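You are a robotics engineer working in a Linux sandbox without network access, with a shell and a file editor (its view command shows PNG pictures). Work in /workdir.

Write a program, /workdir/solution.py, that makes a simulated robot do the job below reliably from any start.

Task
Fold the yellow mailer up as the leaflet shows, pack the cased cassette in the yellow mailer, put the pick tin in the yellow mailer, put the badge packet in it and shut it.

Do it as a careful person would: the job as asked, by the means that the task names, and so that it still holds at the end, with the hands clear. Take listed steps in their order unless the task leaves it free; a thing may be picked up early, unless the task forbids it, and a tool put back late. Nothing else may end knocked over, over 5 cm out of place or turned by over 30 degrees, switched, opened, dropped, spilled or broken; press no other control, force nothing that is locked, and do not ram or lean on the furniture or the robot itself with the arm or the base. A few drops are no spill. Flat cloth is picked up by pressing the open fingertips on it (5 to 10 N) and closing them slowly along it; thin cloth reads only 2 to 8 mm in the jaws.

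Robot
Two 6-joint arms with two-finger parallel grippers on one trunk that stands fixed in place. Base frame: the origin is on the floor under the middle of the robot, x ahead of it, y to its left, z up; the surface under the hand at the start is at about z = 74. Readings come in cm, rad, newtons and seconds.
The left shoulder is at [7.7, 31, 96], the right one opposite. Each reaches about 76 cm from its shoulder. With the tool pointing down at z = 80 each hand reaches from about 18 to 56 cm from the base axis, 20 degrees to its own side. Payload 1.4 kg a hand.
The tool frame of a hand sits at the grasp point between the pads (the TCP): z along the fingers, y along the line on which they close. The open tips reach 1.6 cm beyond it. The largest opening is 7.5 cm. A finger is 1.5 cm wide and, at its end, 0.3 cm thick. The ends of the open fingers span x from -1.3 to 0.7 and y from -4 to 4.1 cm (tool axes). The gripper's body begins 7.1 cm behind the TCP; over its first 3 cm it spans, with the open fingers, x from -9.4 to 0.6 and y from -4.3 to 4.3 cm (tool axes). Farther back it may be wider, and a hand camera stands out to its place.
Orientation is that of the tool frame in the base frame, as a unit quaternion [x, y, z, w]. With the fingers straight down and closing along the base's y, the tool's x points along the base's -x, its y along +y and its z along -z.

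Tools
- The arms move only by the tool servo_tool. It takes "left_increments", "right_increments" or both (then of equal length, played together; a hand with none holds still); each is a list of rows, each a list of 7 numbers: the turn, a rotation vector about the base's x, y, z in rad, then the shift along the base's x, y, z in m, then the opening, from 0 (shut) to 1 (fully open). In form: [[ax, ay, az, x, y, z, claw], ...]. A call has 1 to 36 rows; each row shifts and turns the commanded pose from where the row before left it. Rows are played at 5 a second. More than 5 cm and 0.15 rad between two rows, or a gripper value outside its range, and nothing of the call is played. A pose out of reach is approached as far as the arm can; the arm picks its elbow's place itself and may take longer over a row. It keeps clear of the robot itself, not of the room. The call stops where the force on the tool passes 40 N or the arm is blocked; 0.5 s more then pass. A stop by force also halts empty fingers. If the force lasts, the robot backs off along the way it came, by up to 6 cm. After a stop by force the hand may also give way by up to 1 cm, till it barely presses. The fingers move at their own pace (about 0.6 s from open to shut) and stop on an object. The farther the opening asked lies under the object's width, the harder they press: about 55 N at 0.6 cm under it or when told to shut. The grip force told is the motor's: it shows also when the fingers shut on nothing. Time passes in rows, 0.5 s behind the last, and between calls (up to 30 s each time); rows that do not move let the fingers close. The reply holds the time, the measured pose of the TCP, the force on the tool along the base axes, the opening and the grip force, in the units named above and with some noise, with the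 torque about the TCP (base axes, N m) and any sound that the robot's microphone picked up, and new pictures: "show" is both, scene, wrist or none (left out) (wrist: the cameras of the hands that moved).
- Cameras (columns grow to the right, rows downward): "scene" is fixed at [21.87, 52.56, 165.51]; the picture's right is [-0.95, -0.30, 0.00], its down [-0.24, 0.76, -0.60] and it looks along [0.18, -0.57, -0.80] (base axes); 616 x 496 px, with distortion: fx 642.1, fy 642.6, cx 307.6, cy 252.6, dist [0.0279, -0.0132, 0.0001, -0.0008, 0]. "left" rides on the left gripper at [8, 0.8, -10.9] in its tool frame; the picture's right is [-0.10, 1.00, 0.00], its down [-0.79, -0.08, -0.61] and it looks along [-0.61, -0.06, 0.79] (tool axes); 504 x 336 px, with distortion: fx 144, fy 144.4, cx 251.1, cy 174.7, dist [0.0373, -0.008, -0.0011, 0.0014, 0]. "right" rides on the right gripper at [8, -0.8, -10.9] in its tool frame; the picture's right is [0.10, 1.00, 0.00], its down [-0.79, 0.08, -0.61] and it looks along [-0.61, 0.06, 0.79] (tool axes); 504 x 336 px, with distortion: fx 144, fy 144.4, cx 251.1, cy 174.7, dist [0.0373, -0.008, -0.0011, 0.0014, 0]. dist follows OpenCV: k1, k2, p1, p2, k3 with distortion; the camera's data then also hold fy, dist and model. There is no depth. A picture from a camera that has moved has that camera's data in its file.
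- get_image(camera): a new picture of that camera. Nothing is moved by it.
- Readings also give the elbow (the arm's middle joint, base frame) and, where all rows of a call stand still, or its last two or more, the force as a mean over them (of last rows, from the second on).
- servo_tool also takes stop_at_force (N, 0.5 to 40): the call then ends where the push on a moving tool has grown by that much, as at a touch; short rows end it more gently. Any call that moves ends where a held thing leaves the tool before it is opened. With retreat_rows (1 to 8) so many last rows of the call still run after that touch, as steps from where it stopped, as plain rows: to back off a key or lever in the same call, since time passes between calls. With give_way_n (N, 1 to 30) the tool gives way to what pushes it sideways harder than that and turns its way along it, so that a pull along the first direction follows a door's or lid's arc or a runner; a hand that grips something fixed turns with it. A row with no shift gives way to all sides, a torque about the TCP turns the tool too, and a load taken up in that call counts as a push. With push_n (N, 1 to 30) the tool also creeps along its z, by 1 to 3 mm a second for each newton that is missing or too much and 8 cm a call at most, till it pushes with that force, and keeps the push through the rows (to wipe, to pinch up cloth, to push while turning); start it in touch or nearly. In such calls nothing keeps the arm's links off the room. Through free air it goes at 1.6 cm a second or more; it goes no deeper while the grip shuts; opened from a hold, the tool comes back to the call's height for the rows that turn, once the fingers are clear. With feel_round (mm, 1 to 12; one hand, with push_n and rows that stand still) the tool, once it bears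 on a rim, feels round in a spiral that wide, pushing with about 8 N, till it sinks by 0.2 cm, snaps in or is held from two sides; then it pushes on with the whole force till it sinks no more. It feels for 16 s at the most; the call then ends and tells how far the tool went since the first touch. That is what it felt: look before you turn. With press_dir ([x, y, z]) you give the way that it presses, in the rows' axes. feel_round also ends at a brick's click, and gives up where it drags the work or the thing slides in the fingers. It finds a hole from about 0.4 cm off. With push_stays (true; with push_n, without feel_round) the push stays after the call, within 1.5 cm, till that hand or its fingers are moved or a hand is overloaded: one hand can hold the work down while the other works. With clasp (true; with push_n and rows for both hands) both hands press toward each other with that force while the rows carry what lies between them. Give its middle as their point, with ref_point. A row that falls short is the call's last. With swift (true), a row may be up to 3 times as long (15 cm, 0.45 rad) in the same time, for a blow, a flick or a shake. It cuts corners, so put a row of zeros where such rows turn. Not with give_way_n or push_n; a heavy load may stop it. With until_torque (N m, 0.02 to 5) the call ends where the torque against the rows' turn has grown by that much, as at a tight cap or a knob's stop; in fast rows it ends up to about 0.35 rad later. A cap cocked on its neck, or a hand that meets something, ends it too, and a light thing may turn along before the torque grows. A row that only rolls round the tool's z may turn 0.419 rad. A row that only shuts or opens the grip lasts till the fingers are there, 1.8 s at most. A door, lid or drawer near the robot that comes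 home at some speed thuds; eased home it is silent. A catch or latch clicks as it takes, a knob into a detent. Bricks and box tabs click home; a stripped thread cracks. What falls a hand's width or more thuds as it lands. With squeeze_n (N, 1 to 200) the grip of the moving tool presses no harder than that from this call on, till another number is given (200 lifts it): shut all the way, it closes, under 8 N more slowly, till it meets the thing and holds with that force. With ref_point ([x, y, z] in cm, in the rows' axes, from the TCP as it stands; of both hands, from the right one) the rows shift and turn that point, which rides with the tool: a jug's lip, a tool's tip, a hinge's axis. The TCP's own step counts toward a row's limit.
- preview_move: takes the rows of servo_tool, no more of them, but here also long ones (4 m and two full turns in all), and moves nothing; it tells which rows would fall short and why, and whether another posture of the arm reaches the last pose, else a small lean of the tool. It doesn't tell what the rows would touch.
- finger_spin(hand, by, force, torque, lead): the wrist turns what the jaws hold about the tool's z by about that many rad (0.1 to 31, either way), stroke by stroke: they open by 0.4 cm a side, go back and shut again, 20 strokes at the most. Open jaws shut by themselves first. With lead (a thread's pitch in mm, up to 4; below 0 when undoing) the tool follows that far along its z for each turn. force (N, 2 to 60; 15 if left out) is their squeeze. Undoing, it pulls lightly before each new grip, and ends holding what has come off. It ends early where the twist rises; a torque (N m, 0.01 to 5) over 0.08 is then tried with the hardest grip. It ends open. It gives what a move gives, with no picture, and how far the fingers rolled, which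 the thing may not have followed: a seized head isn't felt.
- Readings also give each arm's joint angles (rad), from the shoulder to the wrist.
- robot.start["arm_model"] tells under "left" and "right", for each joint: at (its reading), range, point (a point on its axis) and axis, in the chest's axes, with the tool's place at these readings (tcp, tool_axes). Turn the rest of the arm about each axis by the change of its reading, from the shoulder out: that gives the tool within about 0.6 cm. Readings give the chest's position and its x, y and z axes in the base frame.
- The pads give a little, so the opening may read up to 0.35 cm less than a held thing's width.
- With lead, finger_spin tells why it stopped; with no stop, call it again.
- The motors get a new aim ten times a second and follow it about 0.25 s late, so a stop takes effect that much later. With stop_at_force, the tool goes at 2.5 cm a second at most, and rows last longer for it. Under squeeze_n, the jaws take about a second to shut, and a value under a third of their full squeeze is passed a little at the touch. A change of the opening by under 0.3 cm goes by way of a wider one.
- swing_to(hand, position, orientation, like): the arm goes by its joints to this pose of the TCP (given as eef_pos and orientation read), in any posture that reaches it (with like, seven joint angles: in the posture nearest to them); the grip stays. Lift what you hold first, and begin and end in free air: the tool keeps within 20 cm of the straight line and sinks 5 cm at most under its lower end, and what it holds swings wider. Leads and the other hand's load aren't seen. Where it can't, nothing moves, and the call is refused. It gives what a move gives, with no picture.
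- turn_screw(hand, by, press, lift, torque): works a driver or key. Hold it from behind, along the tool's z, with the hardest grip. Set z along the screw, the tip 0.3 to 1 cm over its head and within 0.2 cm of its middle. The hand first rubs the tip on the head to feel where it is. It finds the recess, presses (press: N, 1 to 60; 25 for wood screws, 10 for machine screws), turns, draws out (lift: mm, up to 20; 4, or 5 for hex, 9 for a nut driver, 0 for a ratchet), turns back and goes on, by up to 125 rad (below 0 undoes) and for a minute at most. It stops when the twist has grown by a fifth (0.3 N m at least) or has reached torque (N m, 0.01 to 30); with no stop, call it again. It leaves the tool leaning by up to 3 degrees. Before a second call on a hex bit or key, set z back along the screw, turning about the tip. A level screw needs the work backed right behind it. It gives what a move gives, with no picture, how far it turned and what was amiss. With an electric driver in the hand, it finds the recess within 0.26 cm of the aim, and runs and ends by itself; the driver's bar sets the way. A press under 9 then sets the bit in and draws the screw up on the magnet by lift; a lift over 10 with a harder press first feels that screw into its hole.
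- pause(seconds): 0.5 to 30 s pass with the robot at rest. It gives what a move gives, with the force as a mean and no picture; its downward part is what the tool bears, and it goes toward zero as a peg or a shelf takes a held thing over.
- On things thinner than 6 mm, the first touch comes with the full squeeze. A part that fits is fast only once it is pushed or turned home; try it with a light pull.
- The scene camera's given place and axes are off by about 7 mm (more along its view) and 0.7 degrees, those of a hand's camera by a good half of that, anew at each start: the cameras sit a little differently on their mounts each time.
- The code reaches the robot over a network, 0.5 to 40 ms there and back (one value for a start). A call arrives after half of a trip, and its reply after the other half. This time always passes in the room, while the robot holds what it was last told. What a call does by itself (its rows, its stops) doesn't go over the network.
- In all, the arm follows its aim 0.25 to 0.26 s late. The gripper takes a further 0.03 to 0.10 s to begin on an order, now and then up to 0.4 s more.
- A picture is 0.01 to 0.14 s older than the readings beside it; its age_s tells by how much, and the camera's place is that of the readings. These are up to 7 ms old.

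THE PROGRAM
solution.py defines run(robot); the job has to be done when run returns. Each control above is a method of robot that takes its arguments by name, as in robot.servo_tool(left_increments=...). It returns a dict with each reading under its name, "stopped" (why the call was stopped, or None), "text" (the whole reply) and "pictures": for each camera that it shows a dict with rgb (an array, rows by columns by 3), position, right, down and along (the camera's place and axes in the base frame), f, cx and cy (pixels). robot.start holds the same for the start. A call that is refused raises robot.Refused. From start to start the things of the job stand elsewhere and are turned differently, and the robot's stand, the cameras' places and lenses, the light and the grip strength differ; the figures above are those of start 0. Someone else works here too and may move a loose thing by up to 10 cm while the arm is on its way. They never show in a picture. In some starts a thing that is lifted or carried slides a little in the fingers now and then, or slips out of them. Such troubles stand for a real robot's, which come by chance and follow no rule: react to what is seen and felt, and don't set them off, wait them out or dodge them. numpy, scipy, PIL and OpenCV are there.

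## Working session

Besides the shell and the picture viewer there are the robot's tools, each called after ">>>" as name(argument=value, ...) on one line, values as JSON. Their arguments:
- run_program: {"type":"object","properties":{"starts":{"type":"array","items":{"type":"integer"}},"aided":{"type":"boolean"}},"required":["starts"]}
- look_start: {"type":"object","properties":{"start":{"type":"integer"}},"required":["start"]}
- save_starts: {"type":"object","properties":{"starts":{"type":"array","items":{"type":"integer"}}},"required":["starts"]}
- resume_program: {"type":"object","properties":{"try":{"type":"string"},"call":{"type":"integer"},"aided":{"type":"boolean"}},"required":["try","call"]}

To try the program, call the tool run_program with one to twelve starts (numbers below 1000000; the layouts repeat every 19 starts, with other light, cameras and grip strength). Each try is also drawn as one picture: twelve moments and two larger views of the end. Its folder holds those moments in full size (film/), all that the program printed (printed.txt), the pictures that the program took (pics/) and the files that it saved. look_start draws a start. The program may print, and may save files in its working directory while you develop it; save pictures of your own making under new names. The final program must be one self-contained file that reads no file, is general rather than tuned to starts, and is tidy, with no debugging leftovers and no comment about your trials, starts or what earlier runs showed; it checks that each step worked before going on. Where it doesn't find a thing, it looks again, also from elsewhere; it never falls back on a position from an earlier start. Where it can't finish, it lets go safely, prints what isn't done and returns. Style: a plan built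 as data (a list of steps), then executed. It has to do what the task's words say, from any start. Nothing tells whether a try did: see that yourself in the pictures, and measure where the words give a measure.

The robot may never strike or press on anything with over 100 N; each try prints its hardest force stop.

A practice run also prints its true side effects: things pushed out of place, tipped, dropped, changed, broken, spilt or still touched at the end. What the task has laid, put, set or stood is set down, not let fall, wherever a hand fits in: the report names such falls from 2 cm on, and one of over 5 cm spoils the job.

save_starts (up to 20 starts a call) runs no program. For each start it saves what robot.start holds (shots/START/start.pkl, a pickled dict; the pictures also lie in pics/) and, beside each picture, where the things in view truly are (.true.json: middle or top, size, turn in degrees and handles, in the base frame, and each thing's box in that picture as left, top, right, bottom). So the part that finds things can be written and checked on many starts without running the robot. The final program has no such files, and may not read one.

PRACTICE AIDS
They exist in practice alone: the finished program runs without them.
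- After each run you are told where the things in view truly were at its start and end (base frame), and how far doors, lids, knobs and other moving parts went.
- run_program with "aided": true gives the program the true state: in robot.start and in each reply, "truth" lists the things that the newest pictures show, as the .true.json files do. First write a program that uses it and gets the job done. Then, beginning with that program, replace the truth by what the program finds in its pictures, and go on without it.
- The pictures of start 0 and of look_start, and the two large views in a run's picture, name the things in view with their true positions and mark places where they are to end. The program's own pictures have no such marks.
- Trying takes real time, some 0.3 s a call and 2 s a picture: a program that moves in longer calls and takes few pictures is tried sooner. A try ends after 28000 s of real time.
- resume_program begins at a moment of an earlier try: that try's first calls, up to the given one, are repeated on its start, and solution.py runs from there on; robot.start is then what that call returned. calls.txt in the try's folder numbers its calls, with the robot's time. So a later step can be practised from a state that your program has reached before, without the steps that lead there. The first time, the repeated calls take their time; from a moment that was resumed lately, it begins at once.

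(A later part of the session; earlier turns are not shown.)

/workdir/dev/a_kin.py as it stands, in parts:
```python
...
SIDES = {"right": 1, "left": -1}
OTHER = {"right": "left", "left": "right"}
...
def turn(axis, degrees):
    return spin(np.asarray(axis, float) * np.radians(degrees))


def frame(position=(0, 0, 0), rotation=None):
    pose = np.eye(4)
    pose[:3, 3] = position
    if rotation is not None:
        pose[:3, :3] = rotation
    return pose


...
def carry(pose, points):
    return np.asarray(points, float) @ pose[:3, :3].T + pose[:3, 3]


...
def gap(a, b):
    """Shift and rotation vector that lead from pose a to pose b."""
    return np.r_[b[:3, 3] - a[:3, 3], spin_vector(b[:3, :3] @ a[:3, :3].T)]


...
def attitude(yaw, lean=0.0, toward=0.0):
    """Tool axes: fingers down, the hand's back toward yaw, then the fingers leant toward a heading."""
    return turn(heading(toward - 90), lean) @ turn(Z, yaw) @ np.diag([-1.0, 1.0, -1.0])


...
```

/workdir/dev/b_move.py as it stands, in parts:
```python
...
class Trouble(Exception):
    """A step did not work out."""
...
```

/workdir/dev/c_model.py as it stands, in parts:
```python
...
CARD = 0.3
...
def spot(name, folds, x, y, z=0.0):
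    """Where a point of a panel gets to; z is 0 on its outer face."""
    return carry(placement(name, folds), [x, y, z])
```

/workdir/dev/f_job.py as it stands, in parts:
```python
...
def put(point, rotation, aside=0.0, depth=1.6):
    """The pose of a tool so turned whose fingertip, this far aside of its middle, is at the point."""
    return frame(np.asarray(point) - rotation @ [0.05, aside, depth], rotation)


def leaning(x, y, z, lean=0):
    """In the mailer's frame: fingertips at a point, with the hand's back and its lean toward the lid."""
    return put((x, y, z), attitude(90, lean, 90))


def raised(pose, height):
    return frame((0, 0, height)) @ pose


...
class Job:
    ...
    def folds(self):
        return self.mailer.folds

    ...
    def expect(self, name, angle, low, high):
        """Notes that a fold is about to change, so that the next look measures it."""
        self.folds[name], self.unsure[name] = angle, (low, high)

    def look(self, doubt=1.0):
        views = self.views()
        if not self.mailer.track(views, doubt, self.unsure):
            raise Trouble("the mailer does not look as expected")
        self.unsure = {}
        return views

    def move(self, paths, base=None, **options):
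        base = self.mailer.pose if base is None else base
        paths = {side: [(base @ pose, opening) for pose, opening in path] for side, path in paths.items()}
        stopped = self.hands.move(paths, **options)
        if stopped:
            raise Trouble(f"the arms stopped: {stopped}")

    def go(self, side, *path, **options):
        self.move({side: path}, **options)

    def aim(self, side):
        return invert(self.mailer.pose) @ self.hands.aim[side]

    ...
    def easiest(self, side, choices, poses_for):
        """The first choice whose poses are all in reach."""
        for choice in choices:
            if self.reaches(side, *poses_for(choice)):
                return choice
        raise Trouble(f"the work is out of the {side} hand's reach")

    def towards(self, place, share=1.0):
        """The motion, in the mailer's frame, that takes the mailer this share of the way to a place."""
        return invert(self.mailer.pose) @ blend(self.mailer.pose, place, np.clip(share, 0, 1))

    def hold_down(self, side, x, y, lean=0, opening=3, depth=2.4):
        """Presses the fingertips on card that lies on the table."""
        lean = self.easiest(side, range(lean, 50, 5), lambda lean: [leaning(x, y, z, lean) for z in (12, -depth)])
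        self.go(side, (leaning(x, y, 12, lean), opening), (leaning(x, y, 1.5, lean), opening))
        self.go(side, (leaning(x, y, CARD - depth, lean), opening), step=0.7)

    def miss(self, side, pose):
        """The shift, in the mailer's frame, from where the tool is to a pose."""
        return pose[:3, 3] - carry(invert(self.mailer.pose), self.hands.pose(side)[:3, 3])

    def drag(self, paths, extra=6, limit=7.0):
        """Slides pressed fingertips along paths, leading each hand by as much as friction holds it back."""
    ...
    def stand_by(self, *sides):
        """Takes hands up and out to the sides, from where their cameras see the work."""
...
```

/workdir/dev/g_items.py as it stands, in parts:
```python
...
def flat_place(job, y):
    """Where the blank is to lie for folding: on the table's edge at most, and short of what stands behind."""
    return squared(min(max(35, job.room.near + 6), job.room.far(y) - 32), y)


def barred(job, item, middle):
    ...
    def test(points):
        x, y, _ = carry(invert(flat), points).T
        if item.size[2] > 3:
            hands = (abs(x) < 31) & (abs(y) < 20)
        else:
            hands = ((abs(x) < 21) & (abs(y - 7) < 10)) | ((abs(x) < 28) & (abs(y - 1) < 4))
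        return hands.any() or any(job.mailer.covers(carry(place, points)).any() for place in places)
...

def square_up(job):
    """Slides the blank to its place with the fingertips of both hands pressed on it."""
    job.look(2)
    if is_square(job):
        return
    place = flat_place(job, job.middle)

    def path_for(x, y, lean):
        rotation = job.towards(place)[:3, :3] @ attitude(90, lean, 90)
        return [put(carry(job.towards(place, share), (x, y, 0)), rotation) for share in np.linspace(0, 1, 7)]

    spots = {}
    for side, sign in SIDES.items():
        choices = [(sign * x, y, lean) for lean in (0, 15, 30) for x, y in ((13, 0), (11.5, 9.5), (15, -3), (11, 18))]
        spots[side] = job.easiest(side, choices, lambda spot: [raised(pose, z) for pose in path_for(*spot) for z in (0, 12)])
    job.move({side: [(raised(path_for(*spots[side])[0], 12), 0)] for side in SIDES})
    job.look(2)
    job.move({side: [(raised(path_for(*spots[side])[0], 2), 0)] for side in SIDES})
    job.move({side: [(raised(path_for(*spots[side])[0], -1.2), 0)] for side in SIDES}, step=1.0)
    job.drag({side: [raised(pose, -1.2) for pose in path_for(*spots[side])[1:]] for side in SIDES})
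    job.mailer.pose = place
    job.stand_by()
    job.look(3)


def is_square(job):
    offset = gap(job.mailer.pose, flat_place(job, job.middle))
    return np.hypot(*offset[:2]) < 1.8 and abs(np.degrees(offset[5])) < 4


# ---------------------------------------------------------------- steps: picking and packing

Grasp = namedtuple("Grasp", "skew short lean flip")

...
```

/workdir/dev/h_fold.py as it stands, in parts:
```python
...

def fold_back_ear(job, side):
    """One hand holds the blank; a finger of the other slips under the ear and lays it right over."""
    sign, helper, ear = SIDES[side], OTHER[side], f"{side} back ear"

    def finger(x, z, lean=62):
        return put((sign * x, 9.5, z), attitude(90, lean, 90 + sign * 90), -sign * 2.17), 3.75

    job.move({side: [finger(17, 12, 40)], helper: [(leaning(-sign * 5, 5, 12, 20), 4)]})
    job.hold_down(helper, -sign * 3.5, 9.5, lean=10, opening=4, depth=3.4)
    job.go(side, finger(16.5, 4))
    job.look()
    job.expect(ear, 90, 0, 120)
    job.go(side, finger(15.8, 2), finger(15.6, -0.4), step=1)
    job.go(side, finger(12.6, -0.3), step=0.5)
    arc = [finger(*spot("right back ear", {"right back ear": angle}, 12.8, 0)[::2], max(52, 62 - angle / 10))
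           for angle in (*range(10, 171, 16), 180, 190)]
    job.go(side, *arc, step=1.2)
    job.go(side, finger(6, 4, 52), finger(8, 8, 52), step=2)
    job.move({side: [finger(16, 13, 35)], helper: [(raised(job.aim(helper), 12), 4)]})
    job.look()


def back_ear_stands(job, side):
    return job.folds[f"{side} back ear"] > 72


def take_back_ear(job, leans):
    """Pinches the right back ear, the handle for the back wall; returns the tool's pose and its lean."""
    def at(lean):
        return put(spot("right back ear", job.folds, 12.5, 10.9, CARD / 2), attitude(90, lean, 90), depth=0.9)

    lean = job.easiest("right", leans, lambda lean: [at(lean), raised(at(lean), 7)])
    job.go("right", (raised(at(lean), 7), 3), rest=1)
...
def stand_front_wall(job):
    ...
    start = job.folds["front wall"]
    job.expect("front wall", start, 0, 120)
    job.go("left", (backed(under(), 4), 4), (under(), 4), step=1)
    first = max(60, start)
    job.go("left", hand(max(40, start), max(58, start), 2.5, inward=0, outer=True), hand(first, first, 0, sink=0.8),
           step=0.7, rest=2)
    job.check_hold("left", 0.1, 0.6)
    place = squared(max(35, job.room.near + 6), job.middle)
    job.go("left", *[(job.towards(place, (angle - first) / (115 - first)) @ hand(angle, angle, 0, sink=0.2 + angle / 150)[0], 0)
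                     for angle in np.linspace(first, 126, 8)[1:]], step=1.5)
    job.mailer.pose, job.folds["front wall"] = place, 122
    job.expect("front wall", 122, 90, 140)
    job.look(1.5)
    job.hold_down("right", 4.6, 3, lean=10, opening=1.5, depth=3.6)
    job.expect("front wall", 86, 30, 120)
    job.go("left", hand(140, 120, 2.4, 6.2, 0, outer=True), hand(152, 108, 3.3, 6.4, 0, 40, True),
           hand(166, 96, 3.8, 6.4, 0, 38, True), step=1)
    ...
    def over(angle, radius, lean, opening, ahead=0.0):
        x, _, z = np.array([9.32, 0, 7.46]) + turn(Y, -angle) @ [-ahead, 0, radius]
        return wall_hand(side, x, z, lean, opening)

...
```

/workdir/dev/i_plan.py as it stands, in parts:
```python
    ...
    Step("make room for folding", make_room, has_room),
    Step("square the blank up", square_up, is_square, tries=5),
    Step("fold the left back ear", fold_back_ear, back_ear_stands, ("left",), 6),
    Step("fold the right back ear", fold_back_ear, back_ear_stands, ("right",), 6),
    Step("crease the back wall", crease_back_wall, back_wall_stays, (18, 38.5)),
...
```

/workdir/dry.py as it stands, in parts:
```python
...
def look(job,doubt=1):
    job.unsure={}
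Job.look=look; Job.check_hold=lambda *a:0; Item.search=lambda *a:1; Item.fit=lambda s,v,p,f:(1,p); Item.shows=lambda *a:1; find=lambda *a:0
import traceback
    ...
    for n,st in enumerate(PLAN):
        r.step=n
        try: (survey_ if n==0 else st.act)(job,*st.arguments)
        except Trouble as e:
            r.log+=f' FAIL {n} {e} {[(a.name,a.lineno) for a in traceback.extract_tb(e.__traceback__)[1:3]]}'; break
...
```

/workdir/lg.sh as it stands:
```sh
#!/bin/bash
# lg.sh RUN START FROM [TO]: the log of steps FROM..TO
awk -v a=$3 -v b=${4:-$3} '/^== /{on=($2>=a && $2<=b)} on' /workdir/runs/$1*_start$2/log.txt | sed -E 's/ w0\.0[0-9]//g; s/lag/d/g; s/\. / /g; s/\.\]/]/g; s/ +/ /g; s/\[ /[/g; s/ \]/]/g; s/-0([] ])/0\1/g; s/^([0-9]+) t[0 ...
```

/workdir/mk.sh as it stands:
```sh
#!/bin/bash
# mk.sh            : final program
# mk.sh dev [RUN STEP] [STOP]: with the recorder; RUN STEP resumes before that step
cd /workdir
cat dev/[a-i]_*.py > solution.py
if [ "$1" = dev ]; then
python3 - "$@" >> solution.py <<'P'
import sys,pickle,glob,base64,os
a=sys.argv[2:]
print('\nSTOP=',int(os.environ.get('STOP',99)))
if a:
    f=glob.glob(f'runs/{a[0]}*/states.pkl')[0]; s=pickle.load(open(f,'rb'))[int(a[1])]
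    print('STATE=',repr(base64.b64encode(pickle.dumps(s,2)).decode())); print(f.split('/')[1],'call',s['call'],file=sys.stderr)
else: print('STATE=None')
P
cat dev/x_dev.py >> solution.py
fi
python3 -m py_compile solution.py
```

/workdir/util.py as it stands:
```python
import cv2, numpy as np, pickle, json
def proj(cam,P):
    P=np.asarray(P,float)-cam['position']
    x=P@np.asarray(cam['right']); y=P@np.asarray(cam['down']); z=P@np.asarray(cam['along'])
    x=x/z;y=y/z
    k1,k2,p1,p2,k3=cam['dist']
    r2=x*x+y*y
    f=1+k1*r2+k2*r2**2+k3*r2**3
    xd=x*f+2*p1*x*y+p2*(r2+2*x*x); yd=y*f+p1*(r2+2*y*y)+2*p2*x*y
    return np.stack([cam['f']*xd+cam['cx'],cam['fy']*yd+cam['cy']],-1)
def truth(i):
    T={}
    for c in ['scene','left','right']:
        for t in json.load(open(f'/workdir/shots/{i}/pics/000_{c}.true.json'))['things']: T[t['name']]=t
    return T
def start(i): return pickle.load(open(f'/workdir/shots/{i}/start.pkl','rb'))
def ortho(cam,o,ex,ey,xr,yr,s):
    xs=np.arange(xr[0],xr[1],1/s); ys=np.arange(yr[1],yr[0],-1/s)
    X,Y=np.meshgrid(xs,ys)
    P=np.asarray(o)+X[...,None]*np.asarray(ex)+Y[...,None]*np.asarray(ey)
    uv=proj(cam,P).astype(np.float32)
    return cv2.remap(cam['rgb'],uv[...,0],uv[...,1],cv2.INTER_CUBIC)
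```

```bash
cd /workdir && python3 - <<'EOF'
s=open('dev/f_job.py').read()
s=s.replace('place, np.clip(share, 0, 1))','place, share)')
a=s.index('    def hold_down'); b=s.index('    def miss')
s=s[:a]+'''    def hold_down(self, side, x, y, lean=0, opening=3, depth=2.4):
        """Presses the fingertips on card that lies on the table, leaning the hand as far as its reach needs."""
        def hand(z, lean, aside):
            return put((x, y, z), attitude(90, lean, 90 + SIDES[side] * aside))

        choices = product(range(lean, 50, 5), (0, 35))
        choice = self.easiest(side, choices, lambda choice: [hand(z, *choice) for z in (12, -depth)])
        self.go(side, (hand(12, *choice), opening), (hand(1.5, *choice), opening))
        self.go(side, (hand(CARD - depth, *choice), opening), step=0.7)

'''+s[b:]
open('dev/f_job.py','w').write(s)
s=open('dev/g_items.py').read()
a=s.index('def square_up'); b=s.index('# ---------------------------------------------------------------- steps: picking')
s=s[:a]+'''def square_up(job):
    """Slides the blank to its place under the fingertips of both hands. It slips, so they go farther than it has to."""
    job.look(2)
    if is_square(job):
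        return
    place = flat_place(job, job.middle)
    ends = np.array([[-12, 0, 0], [12, 0, 0]])
    shares = np.linspace(0, min(1.6, 12 / abs(carry(job.towards(place), ends) - ends).max()), 8)

    def path_for(x, y, lean):
        rotation = job.towards(place)[:3, :3] @ attitude(90, lean, 90 + np.sign(x) * 30)
        return [put(carry(job.towards(place, share), (x, y, 0)), rotation) for share in shares]

    spots = {}
    for side, sign in SIDES.items():
        choices = [(sign * x, y, lean) for lean in (0, 15, 30) for x, y in ((12, 0), (10, 6), (16, 0), (10, -5), (9, 12))]
        spots[side] = job.easiest(side, choices, lambda spot: [raised(pose, z) for pose in path_for(*spot) for z in (0, 12)])
    job.move({side: [(raised(path_for(*spots[side])[0], 12), 0)] for side in SIDES})
    job.look(2)
    job.move({side: [(raised(path_for(*spots[side])[0], 2), 0)] for side in SIDES})
    job.move({side: [(raised(path_for(*spots[side])[0], -1.2), 0)] for side in SIDES}, step=1.0)
    job.drag({side: [raised(pose, -1.2) for pose in path_for(*spots[side])[1:]] for side in SIDES})
    job.mailer.pose = job.mailer.pose @ job.towards(place, shares[-1] / 1.6)
    job.stand_by()
    job.look(3)


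def is_square(job):
    offset = gap(job.mailer.pose, flat_place(job, job.middle))
    return np.hypot(*offset[:2]) < 2.5 and abs(np.degrees(offset[5])) < 6


'''+s[b:]
open('dev/g_items.py','w').write(s)
s=open('dev/h_fold.py').read()
a=s.index('def fold_back_ear'); b=s.index('def back_ear_stands')
s=s[:a]+'''def fold_back_ear(job, side):
    """One hand holds the blank; a finger of the other works the ear's edge up, slips under it and lays it right over."""
    sign, helper, ear = SIDES[side], OTHER[side], f"{side} back ear"

    def finger(x, z, lean=62):
        return put((sign * x, 9.5, z), attitude(90, lean, 90 + sign * 90), -sign * 2.17), 3.75

    def arc(radius, angle):
        x, _, z = spot("right back ear", {"right back ear": angle}, 9 + radius, 0)
        return finger(x, z, max(52, 62 - angle / 10))

    job.move({side: [finger(17, 12, 40)], helper: [(leaning(-sign * 8, 2, 12, 25), 4)]})
    job.hold_down(helper, -sign * 3.5, 9.5, lean=10, opening=4, depth=3.8)
    job.go(side, finger(16.5, 4))
    job.look()
    job.expect(ear, 90, 0, 120)
    for _ in range(4):
        job.go(side, finger(16, 2), finger(15.8, -0.6), step=1)
        job.go(side, finger(12.7, -0.5), step=0.5)
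        if abs(job.miss(side, finger(12.7, 0)[0])[0]) < 0.8:
            break
        job.go(side, *[arc(3.7 + angle / 80, angle) for angle in range(10, 61, 10)], step=0.8)
        job.go(side, finger(15.5, 4.5), step=1.5)
    else:
        raise Trouble(f"the finger does not get under the {ear}")
    job.go(side, *[arc(3.8, angle) for angle in (*range(10, 171, 16), 180, 190)], step=1.2)
    job.go(side, finger(6, 4, 52), finger(8, 8, 52), step=2)
    job.move({side: [finger(16, 13, 35)], helper: [(raised(job.aim(helper), 12), 4)]})
    job.look()


'''+s[b:]
s=s.replace('job.towards(place, (angle - first) / (115 - first))','job.towards(place, min(1, (angle - first) / (115 - first)))')
open('dev/h_fold.py','w').write(s)
s=open('dev/i_plan.py').read().replace('("left",), 6)','("left",), 4)').replace('("right",), 6)','("right",), 4)').replace('is_square, tries=5','is_square, tries=6'); open('dev/i_plan.py','w').write(s)
s=open('dry.py').read()
s=s.replace("        except Trouble as e:","        except Trouble as e:",1).replace("        r.step=n\n","        r.step=n\n        if n==3: job.mailer.pose=frame([*np.random.uniform(-2,2,2),0])@flat_place(job,job.middle)@frame(rotation=turn(Z,np.random.uniform(-6,6)))\n")
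open('dry.py','w').write(s)
EOF
(python3 dry.py 0 1 2 3 4 5 6 7 8 9 > o1.txt 2>&1 & python3 dry.py 10 11 12 13 14 15 16 16 17 18 > o2.txt 2>&1; wait); cat o1.txt o2.txt | sed -E 's/\[(tin|pack|cass)[^l]*lean [0-9]+\]//g; s/18:room r ...//'
```

```text
0 y -3 x 19.5 1443   
1 y -3 x 31.5 1405  
2 y -3 x 29.0 1445   
3 y -3 x 17.5 1524    
4 y -3 x 18.0 1492    
5 y -3 x 21.0 1488    
6 y -3 x 17.5 1500    
7 y -3 x 25.5 1427   
8 y -3 x 31.0 1412  
9 y -3 x 25.5 1472    
10 y -3 x 17.0 1446   
11 y -3 x 21.5 1495    
12 y -3 x 21.0 1445   
13 y -3 x 18.0 1466   
14 y -3 x 29.5 1454   
15 y -3 x 20.0 1473    
16 y -3 x 31.0 1429   
16 y -3 x 31.0 1428   
17 y -3 x 18.5 1490    
18 y -3 x 16.0 1488    
```

```bash
cd /workdir && ./mk.sh dev
```

```text
(no output)
```

>>> run_program(starts=[19,22,27,35], aided=true)

```text
start 19: the program ran to its end; ended at 271 s after 204 calls; force stops 0; side effects: none; picture: runs/068_start19/film.png
truly, at the start (base frame, cm): yellow mailer middle [33.8, -5.7, 74.1], turned -123.0 degrees; cased cassette middle [44.9, -38.7, 77.4], turned -26.0 degrees; yellow mailer inside top [34.1, -5.9, 74.3], turned -123.0 degrees; pick tin middle [66.3, 20.4, 74.8], turned -179.0 degrees; badge packet middle [56.6, 25.4, 74.8], turned 176.0 degrees; yellow mailer right back ear middle [35.4, -20.6, 74.1], turned to 0.0 degrees (shut 90.0, open 0.0); yellow mailer right outer wall middle [26.8, -16.7, 74.1], turned to -0.0 degrees (shut 90.0, open 0.0); yellow mailer back wall middle [41.8, -10.9, 74.1], turned to -0.0 degrees (shut 90.0, open 0.0); yellow mailer right wall top middle [24.6, -20.0, 74.1], turned to 0.0 degrees (shut 90.0, open 0.0); yellow mailer right lid wing middle [43.8, -25.1, 74.1], turned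 to 0.0 degrees (shut 90.0, open 0.0); yellow mailer right inner wall middle [22.5, -23.3, 74.1], turned to 0.0 degrees (shut 90.0, open 0.0); yellow mailer lid middle [49.7, -16.0, 74.1], turned to -0.0 degrees (shut 90.0, open 0.0); yellow mailer right front ear middle [19.6, -10.5, 74.1], turned to -0.0 degrees (shut 90.0, open 0.0); yellow mailer left front ear middle [32.1, 9.1, 74.1], turned to -0.0 degrees (shut 90.0, open 0.0); yellow mailer front wall middle [25.8, -0.6, 74.1], turned to -0.0 degrees (shut 90.0, open 0.0); yellow mailer left back ear middle [48.0, -1.0, 74.1], turned to 0.0 degrees (shut 90.0, open 0.0)
truly, at the end (base frame, cm): yellow mailer middle [36.5, -2.8, 74.2], turned -88.0 degrees; cased cassette middle [44.9, -38.7, 77.4], turned -26.0 degrees; yellow mailer inside top [36.9, -2.8, 74.3], turned -88.0 degrees; pick tin middle [60.6, 16.6, 74.8], turned 161.0 degrees; badge packet middle [56.6, 25.4, 74.8], turned 176.0 degrees; yellow mailer right inner wall middle [37.4, -23.7, 74.2], turned to -0.1 degrees (shut 90.0, open 0.0); yellow mailer left inner wall middle [35.6, 18.1, 74.2], turned to -0.1 degrees (shut 90.0, open 0.0); yellow mailer right wall top middle [37.2, -19.8, 74.2], turned to 0.2 degrees (shut 90.0, open 0.0); yellow mailer left wall top middle [35.7, 14.2, 74.2], turned to 0.1 degrees (shut 90.0, open 0.0); yellow mailer left outer wall middle [35.9, 10.2, 74.2], turned to 0.0 degrees (shut 90.0, open 0.0); yellow mailer right outer wall middle [37.0, -15.8, 74.2], turned to 0.0 degrees (shut 90.0, open 0.0); yellow mailer right front ear middle [27.6, -14.8, 74.2], turned to 0.0 degrees (shut 90.0, open 0.0); yellow mailer left front ear middle [26.6, 8.4, 74.2], turned to 0.0 degrees (shut 90.0, open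 0.0); yellow mailer left back ear middle [45.5, 6.7, 76.8], turned to 88.4 degrees (shut 90.0, open 0.0); yellow mailer right back ear middle [46.4, -13.8, 75.2], turned to 22.3 degrees (shut 90.0, open 0.0); purple plug middle [33.4, 36.1, 74.6], turned 0.0 degrees
truly, parts that move: yellow mailer right back ear turns from 90 (shut) to 0 (open) degrees: 0 at the start, 0 to 47.1 on the way, 22.3 at the end; yellow mailer right outer wall turns from 90 (shut) to 0 (open) degrees: -0 at the start, -0 to -0 on the way, 0 at the end; yellow mailer back wall turns from 90 (shut) to 0 (open) degrees: -0 at the start, -0 to -0 on the way, -0 at the end; yellow mailer right wall top turns from 90 (shut) to 0 (open) degrees: 0 at the start, 0 to 0.3 on the way, 0.2 at the end; yellow mailer right lid wing turns from 90 (shut) to 0 (open) degrees: 0 at the start, 0 to 0.1 on the way, 0.1 at the end; yellow mailer right inner wall turns from 90 (shut) to 0 (open) degrees: 0 at the start, -0.1 to 0 on the way, -0.1 at the end; yellow mailer lid turns from 90 (shut) to 0 (open) degrees: -0 at the start, -0 to -0 on the way, 0 at the end; yellow mailer right front ear turns from 90 (shut) to 0 (open) degrees: -0 at the start, -0 to 0.1 on the way, 0 at the end
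Trouble (fold the right back ear): the finger does not get under the right back ear.
Trouble (fold the right back ear): the finger does not get under the right back ear.
Trouble (fold the right back ear): the finger does not get under the right back ear.
Trouble (fold the right back ear): the finger does not get under the right back ear.
FAILED at 4 fold the right back ear t 271.2

start 22: the program ran to its end; ended at 328 s after 252 calls; force stops 0; side effects: none; picture: runs/068_start22/film.png
truly, at the start (base frame, cm): yellow mailer middle [27.0, -15.1, 74.1], turned -89.0 degrees; cased cassette middle [37.2, -47.9, 77.4], turned -34.0 degrees; yellow mailer inside top [27.4, -15.1, 74.3], turned -89.0 degrees; pick tin middle [40.1, 9.1, 74.8], turned 110.0 degrees; badge packet middle [36.6, 20.7, 74.8], turned -138.0 degrees; yellow mailer left outer wall middle [26.8, -2.1, 74.1], turned to -0.0 degrees (shut 90.0, open 0.0); yellow mailer left wall top middle [26.8, 1.9, 74.1], turned to 0.0 degrees (shut 90.0, open 0.0); yellow mailer right wall top middle [27.2, -32.1, 74.1], turned to 0.0 degrees (shut 90.0, open 0.0); yellow mailer right outer wall middle [27.2, -28.1, 74.1], turned to -0.0 degrees (shut 90.0, open 0.0); yellow mailer left inner wall middle [26.7, 5.8, 74.1], turned to 0.0 degrees (shut 90.0, open 0.0); yellow mailer right back ear middle [36.6, -26.6, 74.1], turned to 0.0 degrees (shut 90.0, open 0.0); yellow mailer right inner wall middle [27.3, -36.0, 74.1], turned to 0.0 degrees (shut 90.0, open 0.0); yellow mailer left back ear middle [36.2, -3.3, 74.1], turned to 0.0 degrees (shut 90.0, open 0.0); yellow mailer left front ear middle [17.4, -3.6, 74.1], turned to -0.0 degrees (shut 90.0, open 0.0); yellow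 mailer right front ear middle [17.7, -26.9, 74.1], turned to -0.0 degrees (shut 90.0, open 0.0); yellow mailer right lid wing middle [46.1, -25.8, 74.1], turned to 0.0 degrees (shut 90.0, open 0.0)
truly, at the end (base frame, cm): yellow mailer middle [32.1, -9.4, 74.2], turned -90.0 degrees; cased cassette middle [37.2, -47.9, 77.4], turned -34.0 degrees; yellow mailer inside top [32.5, -9.4, 74.3], turned -90.0 degrees; pick tin middle [52.7, 7.6, 74.8], turned 171.0 degrees; badge packet middle [37.0, 21.0, 74.8], turned 141.0 degrees; yellow mailer right inner wall middle [32.0, -30.3, 74.2], turned to 0.0 degrees (shut 90.0, open 0.0); yellow mailer left inner wall middle [32.2, 11.5, 74.2], turned to -0.0 degrees (shut 90.0, open 0.0); yellow mailer left wall top middle [32.2, 7.6, 74.2], turned to 0.1 degrees (shut 90.0, open 0.0); yellow mailer right wall top middle [32.0, -26.4, 74.2], turned to 0.4 degrees (shut 90.0, open 0.0); yellow mailer left outer wall middle [32.2, 3.6, 74.2], turned to 0.0 degrees (shut 90.0, open 0.0); yellow mailer left back ear middle [41.6, -0.4, 76.8], turned to 88.9 degrees (shut 90.0, open 0.0); yellow mailer right outer wall middle [32.0, -22.4, 74.2], turned to 0.0 degrees (shut 90.0, open 0.0); yellow mailer right back ear middle [41.4, -20.9, 75.2], turned to 22.4 degrees (shut 90.0, open 0.0); yellow mailer left front ear middle [22.8, 2.3, 74.2], turned to 0.0 degrees (shut 90.0, open 0.0); yellow mailer right front ear middle [22.6, -21.0, 74.2], turned to 0.0 degrees (shut 90.0, open 0.0); yellow mailer left lid wing middle [51.1, 1.4, 74.2], turned to 0.1 degrees (shut 90.0, open 0.0)
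truly, parts that move: yellow mailer left outer wall turns from 90 (shut) to 0 (open) degrees: -0 at the start, -0 to -0 on the way, 0 at the end; yellow mailer left wall top turns from 90 (shut) to 0 (open) degrees: 0 at the start, 0 to 0.1 on the way, 0.1 at the end; yellow mailer right wall top turns from 90 (shut) to 0 (open) degrees: 0 at the start, 0 to 1 on the way, 0.4 at the end; yellow mailer right outer wall turns from 90 (shut) to 0 (open) degrees: -0 at the start, -0 to 0.1 on the way, 0 at the end; yellow mailer left inner wall turns from 90 (shut) to 0 (open) degrees: 0 at the start, 0 to 0 on the way, -0 at the end; yellow mailer right back ear turns from 90 (shut) to 0 (open) degrees: 0 at the start, 0 to 46.3 on the way, 22.4 at the end; yellow mailer right inner wall turns from 90 (shut) to 0 (open) degrees: 0 at the start, 0 to 0.1 on the way, 0 at the end; yellow mailer left back ear turns from 90 (shut) to 0 (open) degrees: 0 at the start, 0 to 172 on the way, 88.9 at the end
Not yet done: fold the left back ear.
Not yet done: fold the left back ear.
Not yet done: fold the left back ear.
Trouble (fold the right back ear): the finger does not get under the right back ear.
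Trouble (fold the right back ear): the finger does not get under the right back ear.
Trouble (fold the right back ear): the finger does not get under the right back ear.
Trouble (fold the right back ear): the finger does not get under the right back ear.
FAILED at 4 fold the right back ear t 328.0

start 27: the program ran to its end; ended at 258 s after 208 calls; force stops 0; side effects: none; picture: runs/068_start27/film.png
truly, at the start (base frame, cm): yellow mailer middle [45.3, 2.0, 74.1], turned -57.0 degrees; cased cassette middle [58.2, -30.9, 77.4], turned -14.0 degrees; yellow mailer inside top [45.7, 2.2, 74.3], turned -57.0 degrees; pick tin middle [58.3, 32.5, 74.8], turned 25.0 degrees; badge packet middle [43.7, 35.6, 74.8], turned -179.0 degrees; yellow mailer front wall middle [37.3, -3.1, 74.1], turned to -0.0 degrees (shut 90.0, open 0.0); yellow mailer right front ear middle [43.7, -12.9, 74.1], turned to -0.0 degrees (shut 90.0, open 0.0); yellow mailer left front ear middle [31.1, 6.7, 74.1], turned to -0.0 degrees (shut 90.0, open 0.0); yellow mailer left inner wall middle [34.0, 19.6, 74.1], turned to 0.0 degrees (shut 90.0, open 0.0); yellow mailer left wall top middle [36.1, 16.3, 74.1], turned to 0.0 degrees (shut 90.0, open 0.0); yellow mailer left outer wall middle [38.3, 12.9, 74.1], turned to -0.0 degrees (shut 90.0, open 0.0); yellow mailer right outer wall middle [52.4, -8.9, 74.1], turned to -0.0 degrees (shut 90.0, open 0.0); yellow mailer left back ear middle [46.9, 16.9, 74.1], turned to 0.0 degrees (shut 90.0, open 0.0); yellow mailer right wall top middle [54.5, -12.3, 74.1], turned to 0.0 degrees (shut 90.0, open 0.0); yellow mailer right inner wall middle [56.7, -15.6, 74.1], turned to 0.0 degrees (shut 90.0, open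 0.0); yellow mailer back wall middle [53.4, 7.2, 74.1], turned to -0.0 degrees (shut 90.0, open 0.0)
truly, at the end (base frame, cm): yellow mailer middle [37.4, 3.0, 74.2], turned -86.0 degrees; cased cassette middle [58.2, -30.9, 77.4], turned -14.0 degrees; yellow mailer inside top [37.8, 3.0, 74.3], turned -86.0 degrees; pick tin middle [58.3, 32.5, 74.8], turned 25.0 degrees; badge packet middle [43.7, 35.6, 74.8], turned -179.0 degrees; yellow mailer left inner wall middle [35.9, 23.8, 74.2], turned to -0.0 degrees (shut 90.0, open 0.0); yellow mailer left wall top middle [36.2, 19.9, 74.2], turned to 0.1 degrees (shut 90.0, open 0.0); yellow mailer right inner wall middle [39.0, -17.9, 74.2], turned to 0.0 degrees (shut 90.0, open 0.0); yellow mailer right wall top middle [38.7, -14.0, 74.2], turned to 0.2 degrees (shut 90.0, open 0.0); yellow mailer left outer wall middle [36.5, 15.9, 74.2], turned to -0.0 degrees (shut 90.0, open 0.0); yellow mailer right outer wall middle [38.4, -10.0, 74.2], turned to 0.0 degrees (shut 90.0, open 0.0); yellow mailer right front ear middle [28.9, -9.4, 74.2], turned to 0.1 degrees (shut 90.0, open 0.0); yellow mailer left front ear middle [27.2, 13.9, 74.2], turned to 0.0 degrees (shut 90.0, open 0.0); yellow mailer left back ear middle [46.1, 12.7, 76.8], turned to 89.5 degrees (shut 90.0, open 0.0); yellow mailer right back ear middle [47.7, -7.8, 74.9], turned to 17.1 degrees (shut 90.0, open 0.0); yellow mailer front wall middle [27.9, 2.2, 74.2], turned to 0.0 degrees (shut 90.0, open 0.0)
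truly, parts that move: yellow mailer front wall turns from 90 (shut) to 0 (open) degrees: -0 at the start, -0 to -0 on the way, 0 at the end; yellow mailer right front ear turns from 90 (shut) to 0 (open) degrees: -0 at the start, -0 to 0.1 on the way, 0.1 at the end; yellow mailer left front ear turns from 90 (shut) to 0 (open) degrees: -0 at the start, -0 to -0 on the way, 0 at the end; yellow mailer left inner wall turns from 90 (shut) to 0 (open) degrees: 0 at the start, 0 to 0 on the way, -0 at the end; yellow mailer left wall top turns from 90 (shut) to 0 (open) degrees: 0 at the start, 0 to 0.2 on the way, 0.1 at the end; yellow mailer left outer wall turns from 90 (shut) to 0 (open) degrees: -0 at the start, -0 to -0 on the way, -0 at the end; yellow mailer right outer wall turns from 90 (shut) to 0 (open) degrees: -0 at the start, -0 to 0.1 on the way, 0 at the end; yellow mailer left back ear turns from 90 (shut) to 0 (open) degrees: 0 at the start, 0 to 172 on the way, 89.5 at the end
Not yet done: square the blank up.
Trouble (fold the right back ear): the finger does not get under the right back ear.
Trouble (fold the right back ear): the finger does not get under the right back ear.
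Trouble (fold the right back ear): the finger does not get under the right back ear.
Trouble (fold the right back ear): the finger does not get under the right back ear.
FAILED at 4 fold the right back ear t 257.8

start 35: the program ran to its end; ended at 270 s after 217 calls; force stops 0; side effects: none; picture: runs/068_start35/film.png
truly, at the start (base frame, cm): yellow mailer middle [46.2, -18.3, 74.1], turned -103.0 degrees; cased cassette middle [41.1, -48.4, 77.4], turned 2.0 degrees; yellow mailer inside top [46.6, -18.4, 74.3], turned -103.0 degrees; pick tin middle [46.8, 17.3, 74.8], turned 143.0 degrees; badge packet middle [38.8, 5.0, 74.8], turned 20.0 degrees; yellow mailer right front ear middle [34.5, -27.6, 74.1], turned to -0.0 degrees (shut 90.0, open 0.0); yellow mailer front wall middle [37.0, -16.2, 74.1], turned to -0.0 degrees (shut 90.0, open 0.0); yellow mailer right outer wall middle [43.3, -31.0, 74.1], turned to -0.0 degrees (shut 90.0, open 0.0); yellow mailer right wall top middle [42.5, -34.9, 74.1], turned to 0.0 degrees (shut 90.0, open 0.0); yellow mailer right inner wall middle [41.6, -38.7, 74.1], turned to 0.0 degrees (shut 90.0, open 0.0); yellow mailer left front ear middle [39.7, -4.9, 74.1], turned to -0.0 degrees (shut 90.0, open 0.0); yellow mailer right back ear middle [52.8, -31.7, 74.1], turned to 0.0 degrees (shut 90.0, open 0.0); yellow mailer left wall top middle [50.0, -1.7, 74.1], turned to 0.0 degrees (shut 90.0, open 0.0); yellow mailer left inner wall middle [50.9, 2.1, 74.1], turned to 0.0 degrees (shut 90.0, open 0.0); yellow mailer left outer wall middle [49.1, -5.6, 74.1], turned to -0.0 degrees (shut 90.0, open 0.0); yellow mailer back wall middle [55.6, -20.4, 74.1], turned to -0.0 degrees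 (shut 90.0, open 0.0)
truly, at the end (base frame, cm): yellow mailer middle [37.8, -11.7, 74.1], turned -88.0 degrees; cased cassette middle [41.1, -48.4, 77.4], turned 2.0 degrees; yellow mailer inside top [38.2, -11.6, 74.3], turned -88.0 degrees; pick tin middle [46.8, 17.3, 74.8], turned 143.0 degrees; badge packet middle [39.1, 21.3, 74.8], turned -20.0 degrees; yellow mailer right inner wall middle [38.4, -32.6, 74.2], turned to -0.1 degrees (shut 90.0, open 0.0); yellow mailer left inner wall middle [37.3, 9.2, 74.2], turned to -0.0 degrees (shut 90.0, open 0.0); yellow mailer right wall top middle [38.3, -28.6, 74.2], turned to 0.6 degrees (shut 90.0, open 0.0); yellow mailer left wall top middle [37.4, 5.3, 74.2], turned to 0.1 degrees (shut 90.0, open 0.0); yellow mailer right outer wall middle [38.2, -24.7, 74.2], turned to 0.0 degrees (shut 90.0, open 0.0); yellow mailer left outer wall middle [37.5, 1.3, 74.2], turned to 0.0 degrees (shut 90.0, open 0.0); yellow mailer right front ear middle [28.7, -23.5, 74.2], turned to 0.0 degrees (shut 90.0, open 0.0); yellow mailer left front ear middle [28.1, -0.3, 74.2], turned to 0.0 degrees (shut 90.0, open 0.0); yellow mailer left back ear middle [47.0, -2.3, 76.8], turned to 86.5 degrees (shut 90.0, open 0.0); yellow mailer right back ear middle [47.5, -22.8, 75.2], turned to 23.0 degrees (shut 90.0, open 0.0); yellow mailer front wall middle [28.3, -11.9, 74.2], turned to 0.0 degrees (shut 90.0, open 0.0)
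truly, parts that move: yellow mailer right front ear turns from 90 (shut) to 0 (open) degrees: -0 at the start, -0 to 0.1 on the way, 0 at the end; yellow mailer front wall turns from 90 (shut) to 0 (open) degrees: -0 at the start, -0 to 0.1 on the way, 0 at the end; yellow mailer right outer wall turns from 90 (shut) to 0 (open) degrees: -0 at the start, -0 to 0.1 on the way, 0 at the end; yellow mailer right wall top turns from 90 (shut) to 0 (open) degrees: 0 at the start, 0 to 1 on the way, 0.6 at the end; yellow mailer right inner wall turns from 90 (shut) to 0 (open) degrees: 0 at the start, -0.1 to 0 on the way, -0.1 at the end; yellow mailer left front ear turns from 90 (shut) to 0 (open) degrees: -0 at the start, -0 to -0 on the way, 0 at the end; yellow mailer right back ear turns from 90 (shut) to 0 (open) degrees: 0 at the start, 0 to 47.8 on the way, 23 at the end; yellow mailer left wall top turns from 90 (shut) to 0 (open) degrees: 0 at the start, 0 to 0.1 on the way, 0.1 at the end
Not yet done: square the blank up.
Trouble (fold the right back ear): the finger does not get under the right back ear.
Trouble (fold the right back ear): the finger does not get under the right back ear.
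Trouble (fold the right back ear): the finger does not get under the right back ear.
Trouble (fold the right back ear): the finger does not get under the right back ear.
FAILED at 4 fold the right back ear t 270.0
```

```bash
cd /workdir; ./lg.sh 068 19 4 4 | cut -c1-130 | sed -n '6,14p'; ./lg.sh 068 22 3 3 | cut -c1-130 | grep -v " R\[" | sed -n '2,16p'; ./lg.sh 068 22 1 1 | cut -c1-150 | grep -E "FIT|tin\[|packet\["; for s in 19 22 27 35; do ./lg.sh 068 $s 2 | grep LOOK | tail -1; done
```

```text
 LOOK6 pics..37 ok 0.73/287 0.4s M[36.6 -2.8 74.1 -87.8] err[0.3 0.1 0.2] 
88 1177 R[15 9.6 2] d[-0.2 0 -0.6] F[-2 -6 4] w3.79
89 1178 R[13.1 10.1 2] d[-1.4 -0.5 -0.6] F[7 2 3] w3.79
90 1181 R[11.7 10 5.3] d[-1.5 -0.4 0.4] F[6 8 -2] w3.82 | rbe=38
91 1182 R[14.6 9.6 6.5] d[-0.1 0 -0.1] F[-2 -1 -1] w3.77 | rbe=13
92 1177 R[14.9 9.5 2] d[-0.1 0.1 -0.7] F[-1 -8 5] w3.79
93 1178 R[12.5 10.1 2] d[-0.8 -0.5 -0.6] F[3 5 -1] w3.77
94 1181 R[10.6 9.4 4.8] d[-0.5 0.1 0.9] F[2 7 -5] w3.81 | rbe=45
95 1182 R[14.4 9.5 6.5] d[0.1 0.1 -0.1] F[-3 -7 2] w3.83 | rbe=18
68 1173 L[-15.4 9.6 6.1] d[0 0 -0.2] F[1 1 2] w3.74
 LOOK4 pics..32 ok 0.70/252 0.3s M[32.2 -9.4 74 -89.9] err[0.2 0.1 0.1] 
72 1177 L[-14.9 9.8 2.1] d[0.1 -0.2 -0.8] F[-1 -1 3] w3.77
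73 1178 L[-11.7 9.7 2.1] d[0.1 -0.2 -0.7] F[-1 -1 1] w3.75 tin[49.5 13.1 74.8 140 0]
74 1185 L[-3.9 9.7 1.9] d[0 -0.2 -0.5] F[-1 -5 4] w3.75
75 1186 L[-6.5 9.6 9.5] d[-0.1 0 0.2] F[2 2 -3] w3.75
 LOOK5 pics..35 ok 0.86/315 0.4s M[32.2 -9.5 74.1 -89.8] err[0.2 0 0.2] lbe=-1(0)
# Not yet done: fold the left back ear.
83 1173 L[-15.4 9.8 6] d[-0.1 -0.2 -0.1] F[0 2 2] w3.75
 LOOK6 pics..38 ok 0.72/243 0.3s M[32.2 -9.4 74 -89.9] err[0.2 0.1 0.1] 
87 1177 L[-14.9 10.1 2.1] d[0.1 -0.5 -0.8] F[1 -5 4] w3.79
88 1178 L[-11.8 9.8 2.1] d[0.1 -0.3 -0.7] F[-1 -1 2] w3.75 tin[50.2 11.8 74.8 141 0]
89 1185 L[-4 9.6 1.9] d[0.1 -0.1 -0.5] F[-1 -1 3] w3.75
90 1186 L[-6.8 9.7 9.4] d[0.1 -0.1 0.3] F[1 3 -1] w3.75
 LOOK7 pics..41 ok 0.86/320 0.6s M[32.2 -9.5 74.1 -89.8] err[0.2 0 0.2] lbe=-1(0)
 FIT badge packet pics..19 0.90 [36.7 20.6 74.8 41.4] size[7 5 1.6] err[0.1 -0.1 0 -0.6]
28 1116>1074 L[-35.8 10 4] d[0 0.1 0.4] F[0 1 -3] w4.85 packet[36.6 20.5 78.2 -138 0]
29 1121>1082 L[-36.1 10.6 4.3] d[0 -0.2 0] F[0 3 0] w4.85 packet[36.9 21.1 78.6 141 0]
30 1121>1084 L[-36.1 10.6 0.6] d[0 -0.2 -0.2] F[0 0 2] w4.85 packet[37 21 74.8 141 1]
 FIT pick tin pics..20 0.88 [40.2 9.1 74.8 109.4] size[7.1 4.7 1.6] err[0.1 0 0 -0.6]
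38 1116>1074 L[-24.4 13.2 4] d[0.3 0.1 0.4] F[-4 -5 0] w4.66 tin[39.7 9.2 78.2 110 0]
39 1121>1082 L[-29.7 22.3 4.6] d[-0.2 0 -0.1] F[-2 -6 1] w4.66 tin[48.9 14.6 78.8 140 0]
40 1121>1084 L[-29.7 22.4 0.8] d[-0.2 -0.1 -0.3] F[0 0 1] w4.66 tin[48.8 14.6 74.9 140 0]
 LOOK3 pics..28 ok 0.91/441 0.4s M[36.6 -2.6 74 -87.7] err[0.3 0.3 0.3] 
 LOOK3 pics..29 ok 0.87/401 0.4s M[32.1 -9.6 74 -89.9] err[0.1 -0.1 0.1] 
 LOOK6 pics..36 ok 0.87/428 0.4s M[35.9 3.7 74.1 -85] err[-1.2 0 0] 
 LOOK6 pics..37 ok 0.84/402 0.4s M[36.1 -11.3 74 -88.8] err[-0.6 -0.4 0.2] 
```

```bash
cd /workdir && python3 - <<'EOF'
s=open('dev/h_fold.py').read()
a=s.index('''    job.look()
    job.expect(ear, 90, 0, 120)'''); b=s.index("    job.go(side, *[arc(3.8, angle)")
s=s[:a]+'''    for _ in range(4):
        job.expect(ear, job.folds[ear], 0, 60)
        job.look()
        job.go(side, finger(16, 2), finger(15.8, -0.6), step=1)
        job.go(side, finger(12.6, -0.5), step=0.5)
        if job.folds[ear] > 9:
            break
        job.go(side, *[arc(3.6 + angle / 80, angle) for angle in range(10, 61, 10)], step=0.8)
        job.go(side, finger(16.5, 4), step=1.5)
    else:
        raise Trouble(f"the finger does not get under the {ear}")
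    job.expect(ear, 90, 0, 120)
'''+s[b:]
open('dev/h_fold.py','w').write(s)
s=open('dev/g_items.py').read()
s=s.replace("hands = ((abs(x) < 21) & (abs(y - 7) < 10)) | ((abs(x) < 28) & (abs(y - 1) < 4))","hands = (abs(x) < 27) & (abs(y - 8) < 11)")
open('dev/g_items.py','w').write(s)
EOF
(python3 dry.py 0 1 2 3 4 5 6 7 8 9 > o1.txt 2>&1 & python3 dry.py 10 11 12 13 14 15 16 17 18 > o2.txt 2>&1; wait); cat o1.txt o2.txt | sed -E 's/18:room r ...//; s/y -3 x//; s/\.//g'; ./mk.sh dev 068_start19 4
```

```text
0  195 257  [packet [56 25]->[56 27] lean 15] [tin [65 20]->[60 19] lean 40] FAIL 3 the finger does not get under the left back ear [('fold_back_ear', 34)] 
1 y 4 x 315 166  FAIL 3 the finger does not get under the left back ear [('fold_back_ear', 34)] 
2 y -8 x 290 255  [tin [47 21]->[40 24] lean 0] [packet [68 10]->[60 12] lean 48] FAIL 3 the finger does not get under the left back ear [('fold_back_ear', 34)] 
3 y -11 x 175 271  [packet [37 21]->[28 22] lean 0] [tin [40  9]->[40 21] lean 0] FAIL 3 the finger does not get under the left back ear [('fold_back_ear', 34)] 
4 y -4 x 180 253  [packet [28 20]->[52 27] lean 0] [tin [49  8]->[60 32] lean 30] FAIL 3 the finger does not get under the left back ear [('fold_back_ear', 34)] 
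5 y -2 x 210 278  [tin [32 27]->[31 29] lean 0] [packet [51 20]->[56 28] lean 0] FAIL 3 the finger does not get under the left back ear [('fold_back_ear', 34)] 
6 y 1 x 175 254  [packet [37 27]->[39 33] lean 0] [tin [27 22]->[24 22] lean 0] FAIL 3 the finger does not get under the left back ear [('fold_back_ear', 34)] 
7 y -11 x 255 277  [tin [45 19]->[36 21] lean 0] [packet [34  5]->[31 28] lean 0] FAIL 3 the finger does not get under the left back ear [('fold_back_ear', 34)] 
8 y -10 x 310 162  FAIL 3 the finger does not get under the left back ear [('fold_back_ear', 34)] 
9 y -12 x 255 241  [packet [42 17]->[42 20] lean 0] [tin [51 10]->[32 20] lean 15] FAIL 3 the finger does not get under the left back ear [('fold_back_ear', 34)] 
10 y 4 x 170 264  [tin [50 35]->[51 36] lean 0] [packet [34 33]->[29 36] lean 0] FAIL 3 the finger does not get under the left back ear [('fold_back_ear', 34)] 
11 y 0 x 215 265  [tin [42 25]->[43 32] lean 0] [packet [33 21]->[30 30] lean 0] FAIL 3 the finger does not get under the left back ear [('fold_back_ear', 34)] 
12 y -1 x 210 201  [cassette [ 41 -32]->[ 56 -34] lean 15] FAIL 3 the finger does not get under the left back ear [('fold_back_ear', 34)] 
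13 y 2 x 180 269  [packet [22 34]->[24 32] lean 20] [tin [50 20]->[55 22] lean 0] FAIL 3 the finger does not get under the left back ear [('fold_back_ear', 34)] 
14 y -7 x 295 214  [tin [69 14]->[60 16] lean 48] FAIL 3 the finger does not get under the left back ear [('fold_back_ear', 34)] 
15  200 257  [packet [39 22]->[36 28] lean 0] [tin [56 13]->[56 23] lean 30] FAIL 3 the finger does not get under the left back ear [('fold_back_ear', 34)] 
16 y -12 x 310 248  [tin [47 17]->[48 20] lean 0] [packet [39  5]->[39 20] lean 0] FAIL 3 the finger does not get under the left back ear [('fold_back_ear', 34)] 
17 y -5 x 185 262  [packet [33 25]->[34 27] lean 0] [tin [21 13]->[24 25] lean 20] FAIL 3 the finger does not get under the left back ear [('fold_back_ear', 34)] 
18 y -8 x 160 252  [tin [38 18]->[27 23] lean 0] [packet [51  8]->[56 10] lean 15] FAIL 3 the finger does not get under the left back ear [('fold_back_ear', 34)] 068_start19 call 80
```

```bash
cd /workdir && python3 - <<'EOF'
s=open('dry.py').read()
s=s.replace("    job.unsure={}\n","    for k,v in job.unsure.items():\n        if v==(0,60): job.folds[k]+=10\n    job.unsure={}\n")
open('dry.py','w').write(s)
EOF
```

```text
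(no output)
```

>>> resume_program(try="068_start19", call=80, aided=true)

```text
start 19: the program ran to its end; ended at 417 s after 236 calls; force stops 0; side effects: none; picture: runs/069_start19/film.png
truly, at the start (base frame, cm): yellow mailer middle [33.8, -5.7, 74.1], turned -123.0 degrees; cased cassette middle [44.9, -38.7, 77.4], turned -26.0 degrees; yellow mailer inside top [34.1, -5.9, 74.3], turned -123.0 degrees; pick tin middle [66.3, 20.4, 74.8], turned -179.0 degrees; badge packet middle [56.6, 25.4, 74.8], turned 176.0 degrees; yellow mailer right back ear middle [35.4, -20.6, 74.1], turned to 0.0 degrees (shut 90.0, open 0.0); yellow mailer right outer wall middle [26.8, -16.7, 74.1], turned to -0.0 degrees (shut 90.0, open 0.0); yellow mailer back wall middle [41.8, -10.9, 74.1], turned to -0.0 degrees (shut 90.0, open 0.0); yellow mailer right wall top middle [24.6, -20.0, 74.1], turned to 0.0 degrees (shut 90.0, open 0.0); yellow mailer right lid wing middle [43.8, -25.1, 74.1], turned to 0.0 degrees (shut 90.0, open 0.0); yellow mailer right inner wall middle [22.5, -23.3, 74.1], turned to 0.0 degrees (shut 90.0, open 0.0); yellow mailer lid middle [49.7, -16.0, 74.1], turned to -0.0 degrees (shut 90.0, open 0.0); yellow mailer right front ear middle [19.6, -10.5, 74.1], turned to -0.0 degrees (shut 90.0, open 0.0); yellow mailer left front ear middle [32.1, 9.1, 74.1], turned to -0.0 degrees (shut 90.0, open 0.0); yellow mailer front wall middle [25.8, -0.6, 74.1], turned to -0.0 degrees (shut 90.0, open 0.0); yellow mailer left back ear middle [48.0, -1.0, 74.1], turned to 0.0 degrees (shut 90.0, open 0.0)
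truly, at the end (base frame, cm): yellow mailer middle [39.3, -4.3, 77.5], turned -102.0 degrees; cased cassette middle [44.9, -38.7, 77.4], turned -26.0 degrees; pick tin middle [60.6, 16.6, 74.8], turned 161.0 degrees; badge packet middle [56.6, 25.4, 74.8], turned 176.0 degrees; yellow mailer right inner wall middle [35.0, -24.8, 77.7], turned to 1.0 degrees (shut 90.0, open 0.0); yellow mailer right wall top middle [35.7, -21.0, 77.6], turned to 0.9 degrees (shut 90.0, open 0.0); yellow mailer right front ear middle [36.6, -12.9, 82.7], turned to 90.5 degrees (shut 90.0, open 0.0); yellow mailer right outer wall middle [36.6, -17.1, 77.6], turned to 0.1 degrees (shut 90.0, open 0.0); yellow mailer left front ear middle [40.4, 4.6, 82.6], turned to 89.7 degrees (shut 90.0, open 0.0); yellow mailer left wall top middle [45.4, 9.1, 82.1], turned to 43.8 degrees (shut 90.0, open 0.0); yellow mailer left outer wall middle [43.3, 7.0, 79.7], turned to 45.9 degrees (shut 90.0, open 0.0); yellow mailer left inner wall middle [46.0, 5.8, 83.8], turned to 60.4 degrees (shut 90.0, open 0.0); yellow mailer right back ear middle [45.5, -14.9, 76.9], turned to 89.6 degrees (shut 90.0, open 0.0); yellow mailer front wall middle [36.3, -3.7, 84.1], turned to 84.7 degrees (shut 90.0, open 0.0); purple plug middle [33.4, 36.1, 74.6], turned 0.0 degrees; blue plug middle [30.4, 37.7, 74.6], turned 0.0 degrees
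truly, parts that move: yellow mailer right back ear turns from 90 (shut) to 0 (open) degrees: 0 at the start, 0 to 172 on the way, 89.6 at the end; yellow mailer right outer wall turns from 90 (shut) to 0 (open) degrees: -0 at the start, -0 to 8.2 on the way, 0.1 at the end; yellow mailer back wall turns from 90 (shut) to 0 (open) degrees: -0 at the start, -0 to 92.3 on the way, 36 at the end; yellow mailer right wall top turns from 90 (shut) to 0 (open) degrees: 0 at the start, 0 to 1.5 on the way, 0.9 at the end; yellow mailer right lid wing turns from 90 (shut) to 0 (open) degrees: 0 at the start, 0 to 0.1 on the way, 0 at the end; yellow mailer right inner wall turns from 90 (shut) to 0 (open) degrees: 0 at the start, -0.2 to 1.1 on the way, 1 at the end; yellow mailer lid turns from 90 (shut) to 0 (open) degrees: -0 at the start, -0.5 to 0.1 on the way, -0.3 at the end; yellow mailer right front ear turns from 90 (shut) to 0 (open) degrees: -0 at the start, -24.8 to 163.2 on the way, 90.5 at the end
Not yet done: crease the back wall.
Trouble (bend the back wall further): the mailer does not look as expected.
Not yet done: bend the back wall further.
Trouble (roll the left wall in): the arms stopped: stopped in row 6 (left hand): the held thing left the tool; the commanded pose is now the measured one.
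Trouble while letting go: the mailer does not look as expected.
Trouble (roll the left wall in): the mailer does not look as expected.
Trouble while letting go: the mailer does not look as expected.
Trouble (roll the left wall in): the mailer does not look as expected.
Trouble while letting go: the mailer does not look as expected.
FAILED at 12 roll the left wall in t 416.9
```

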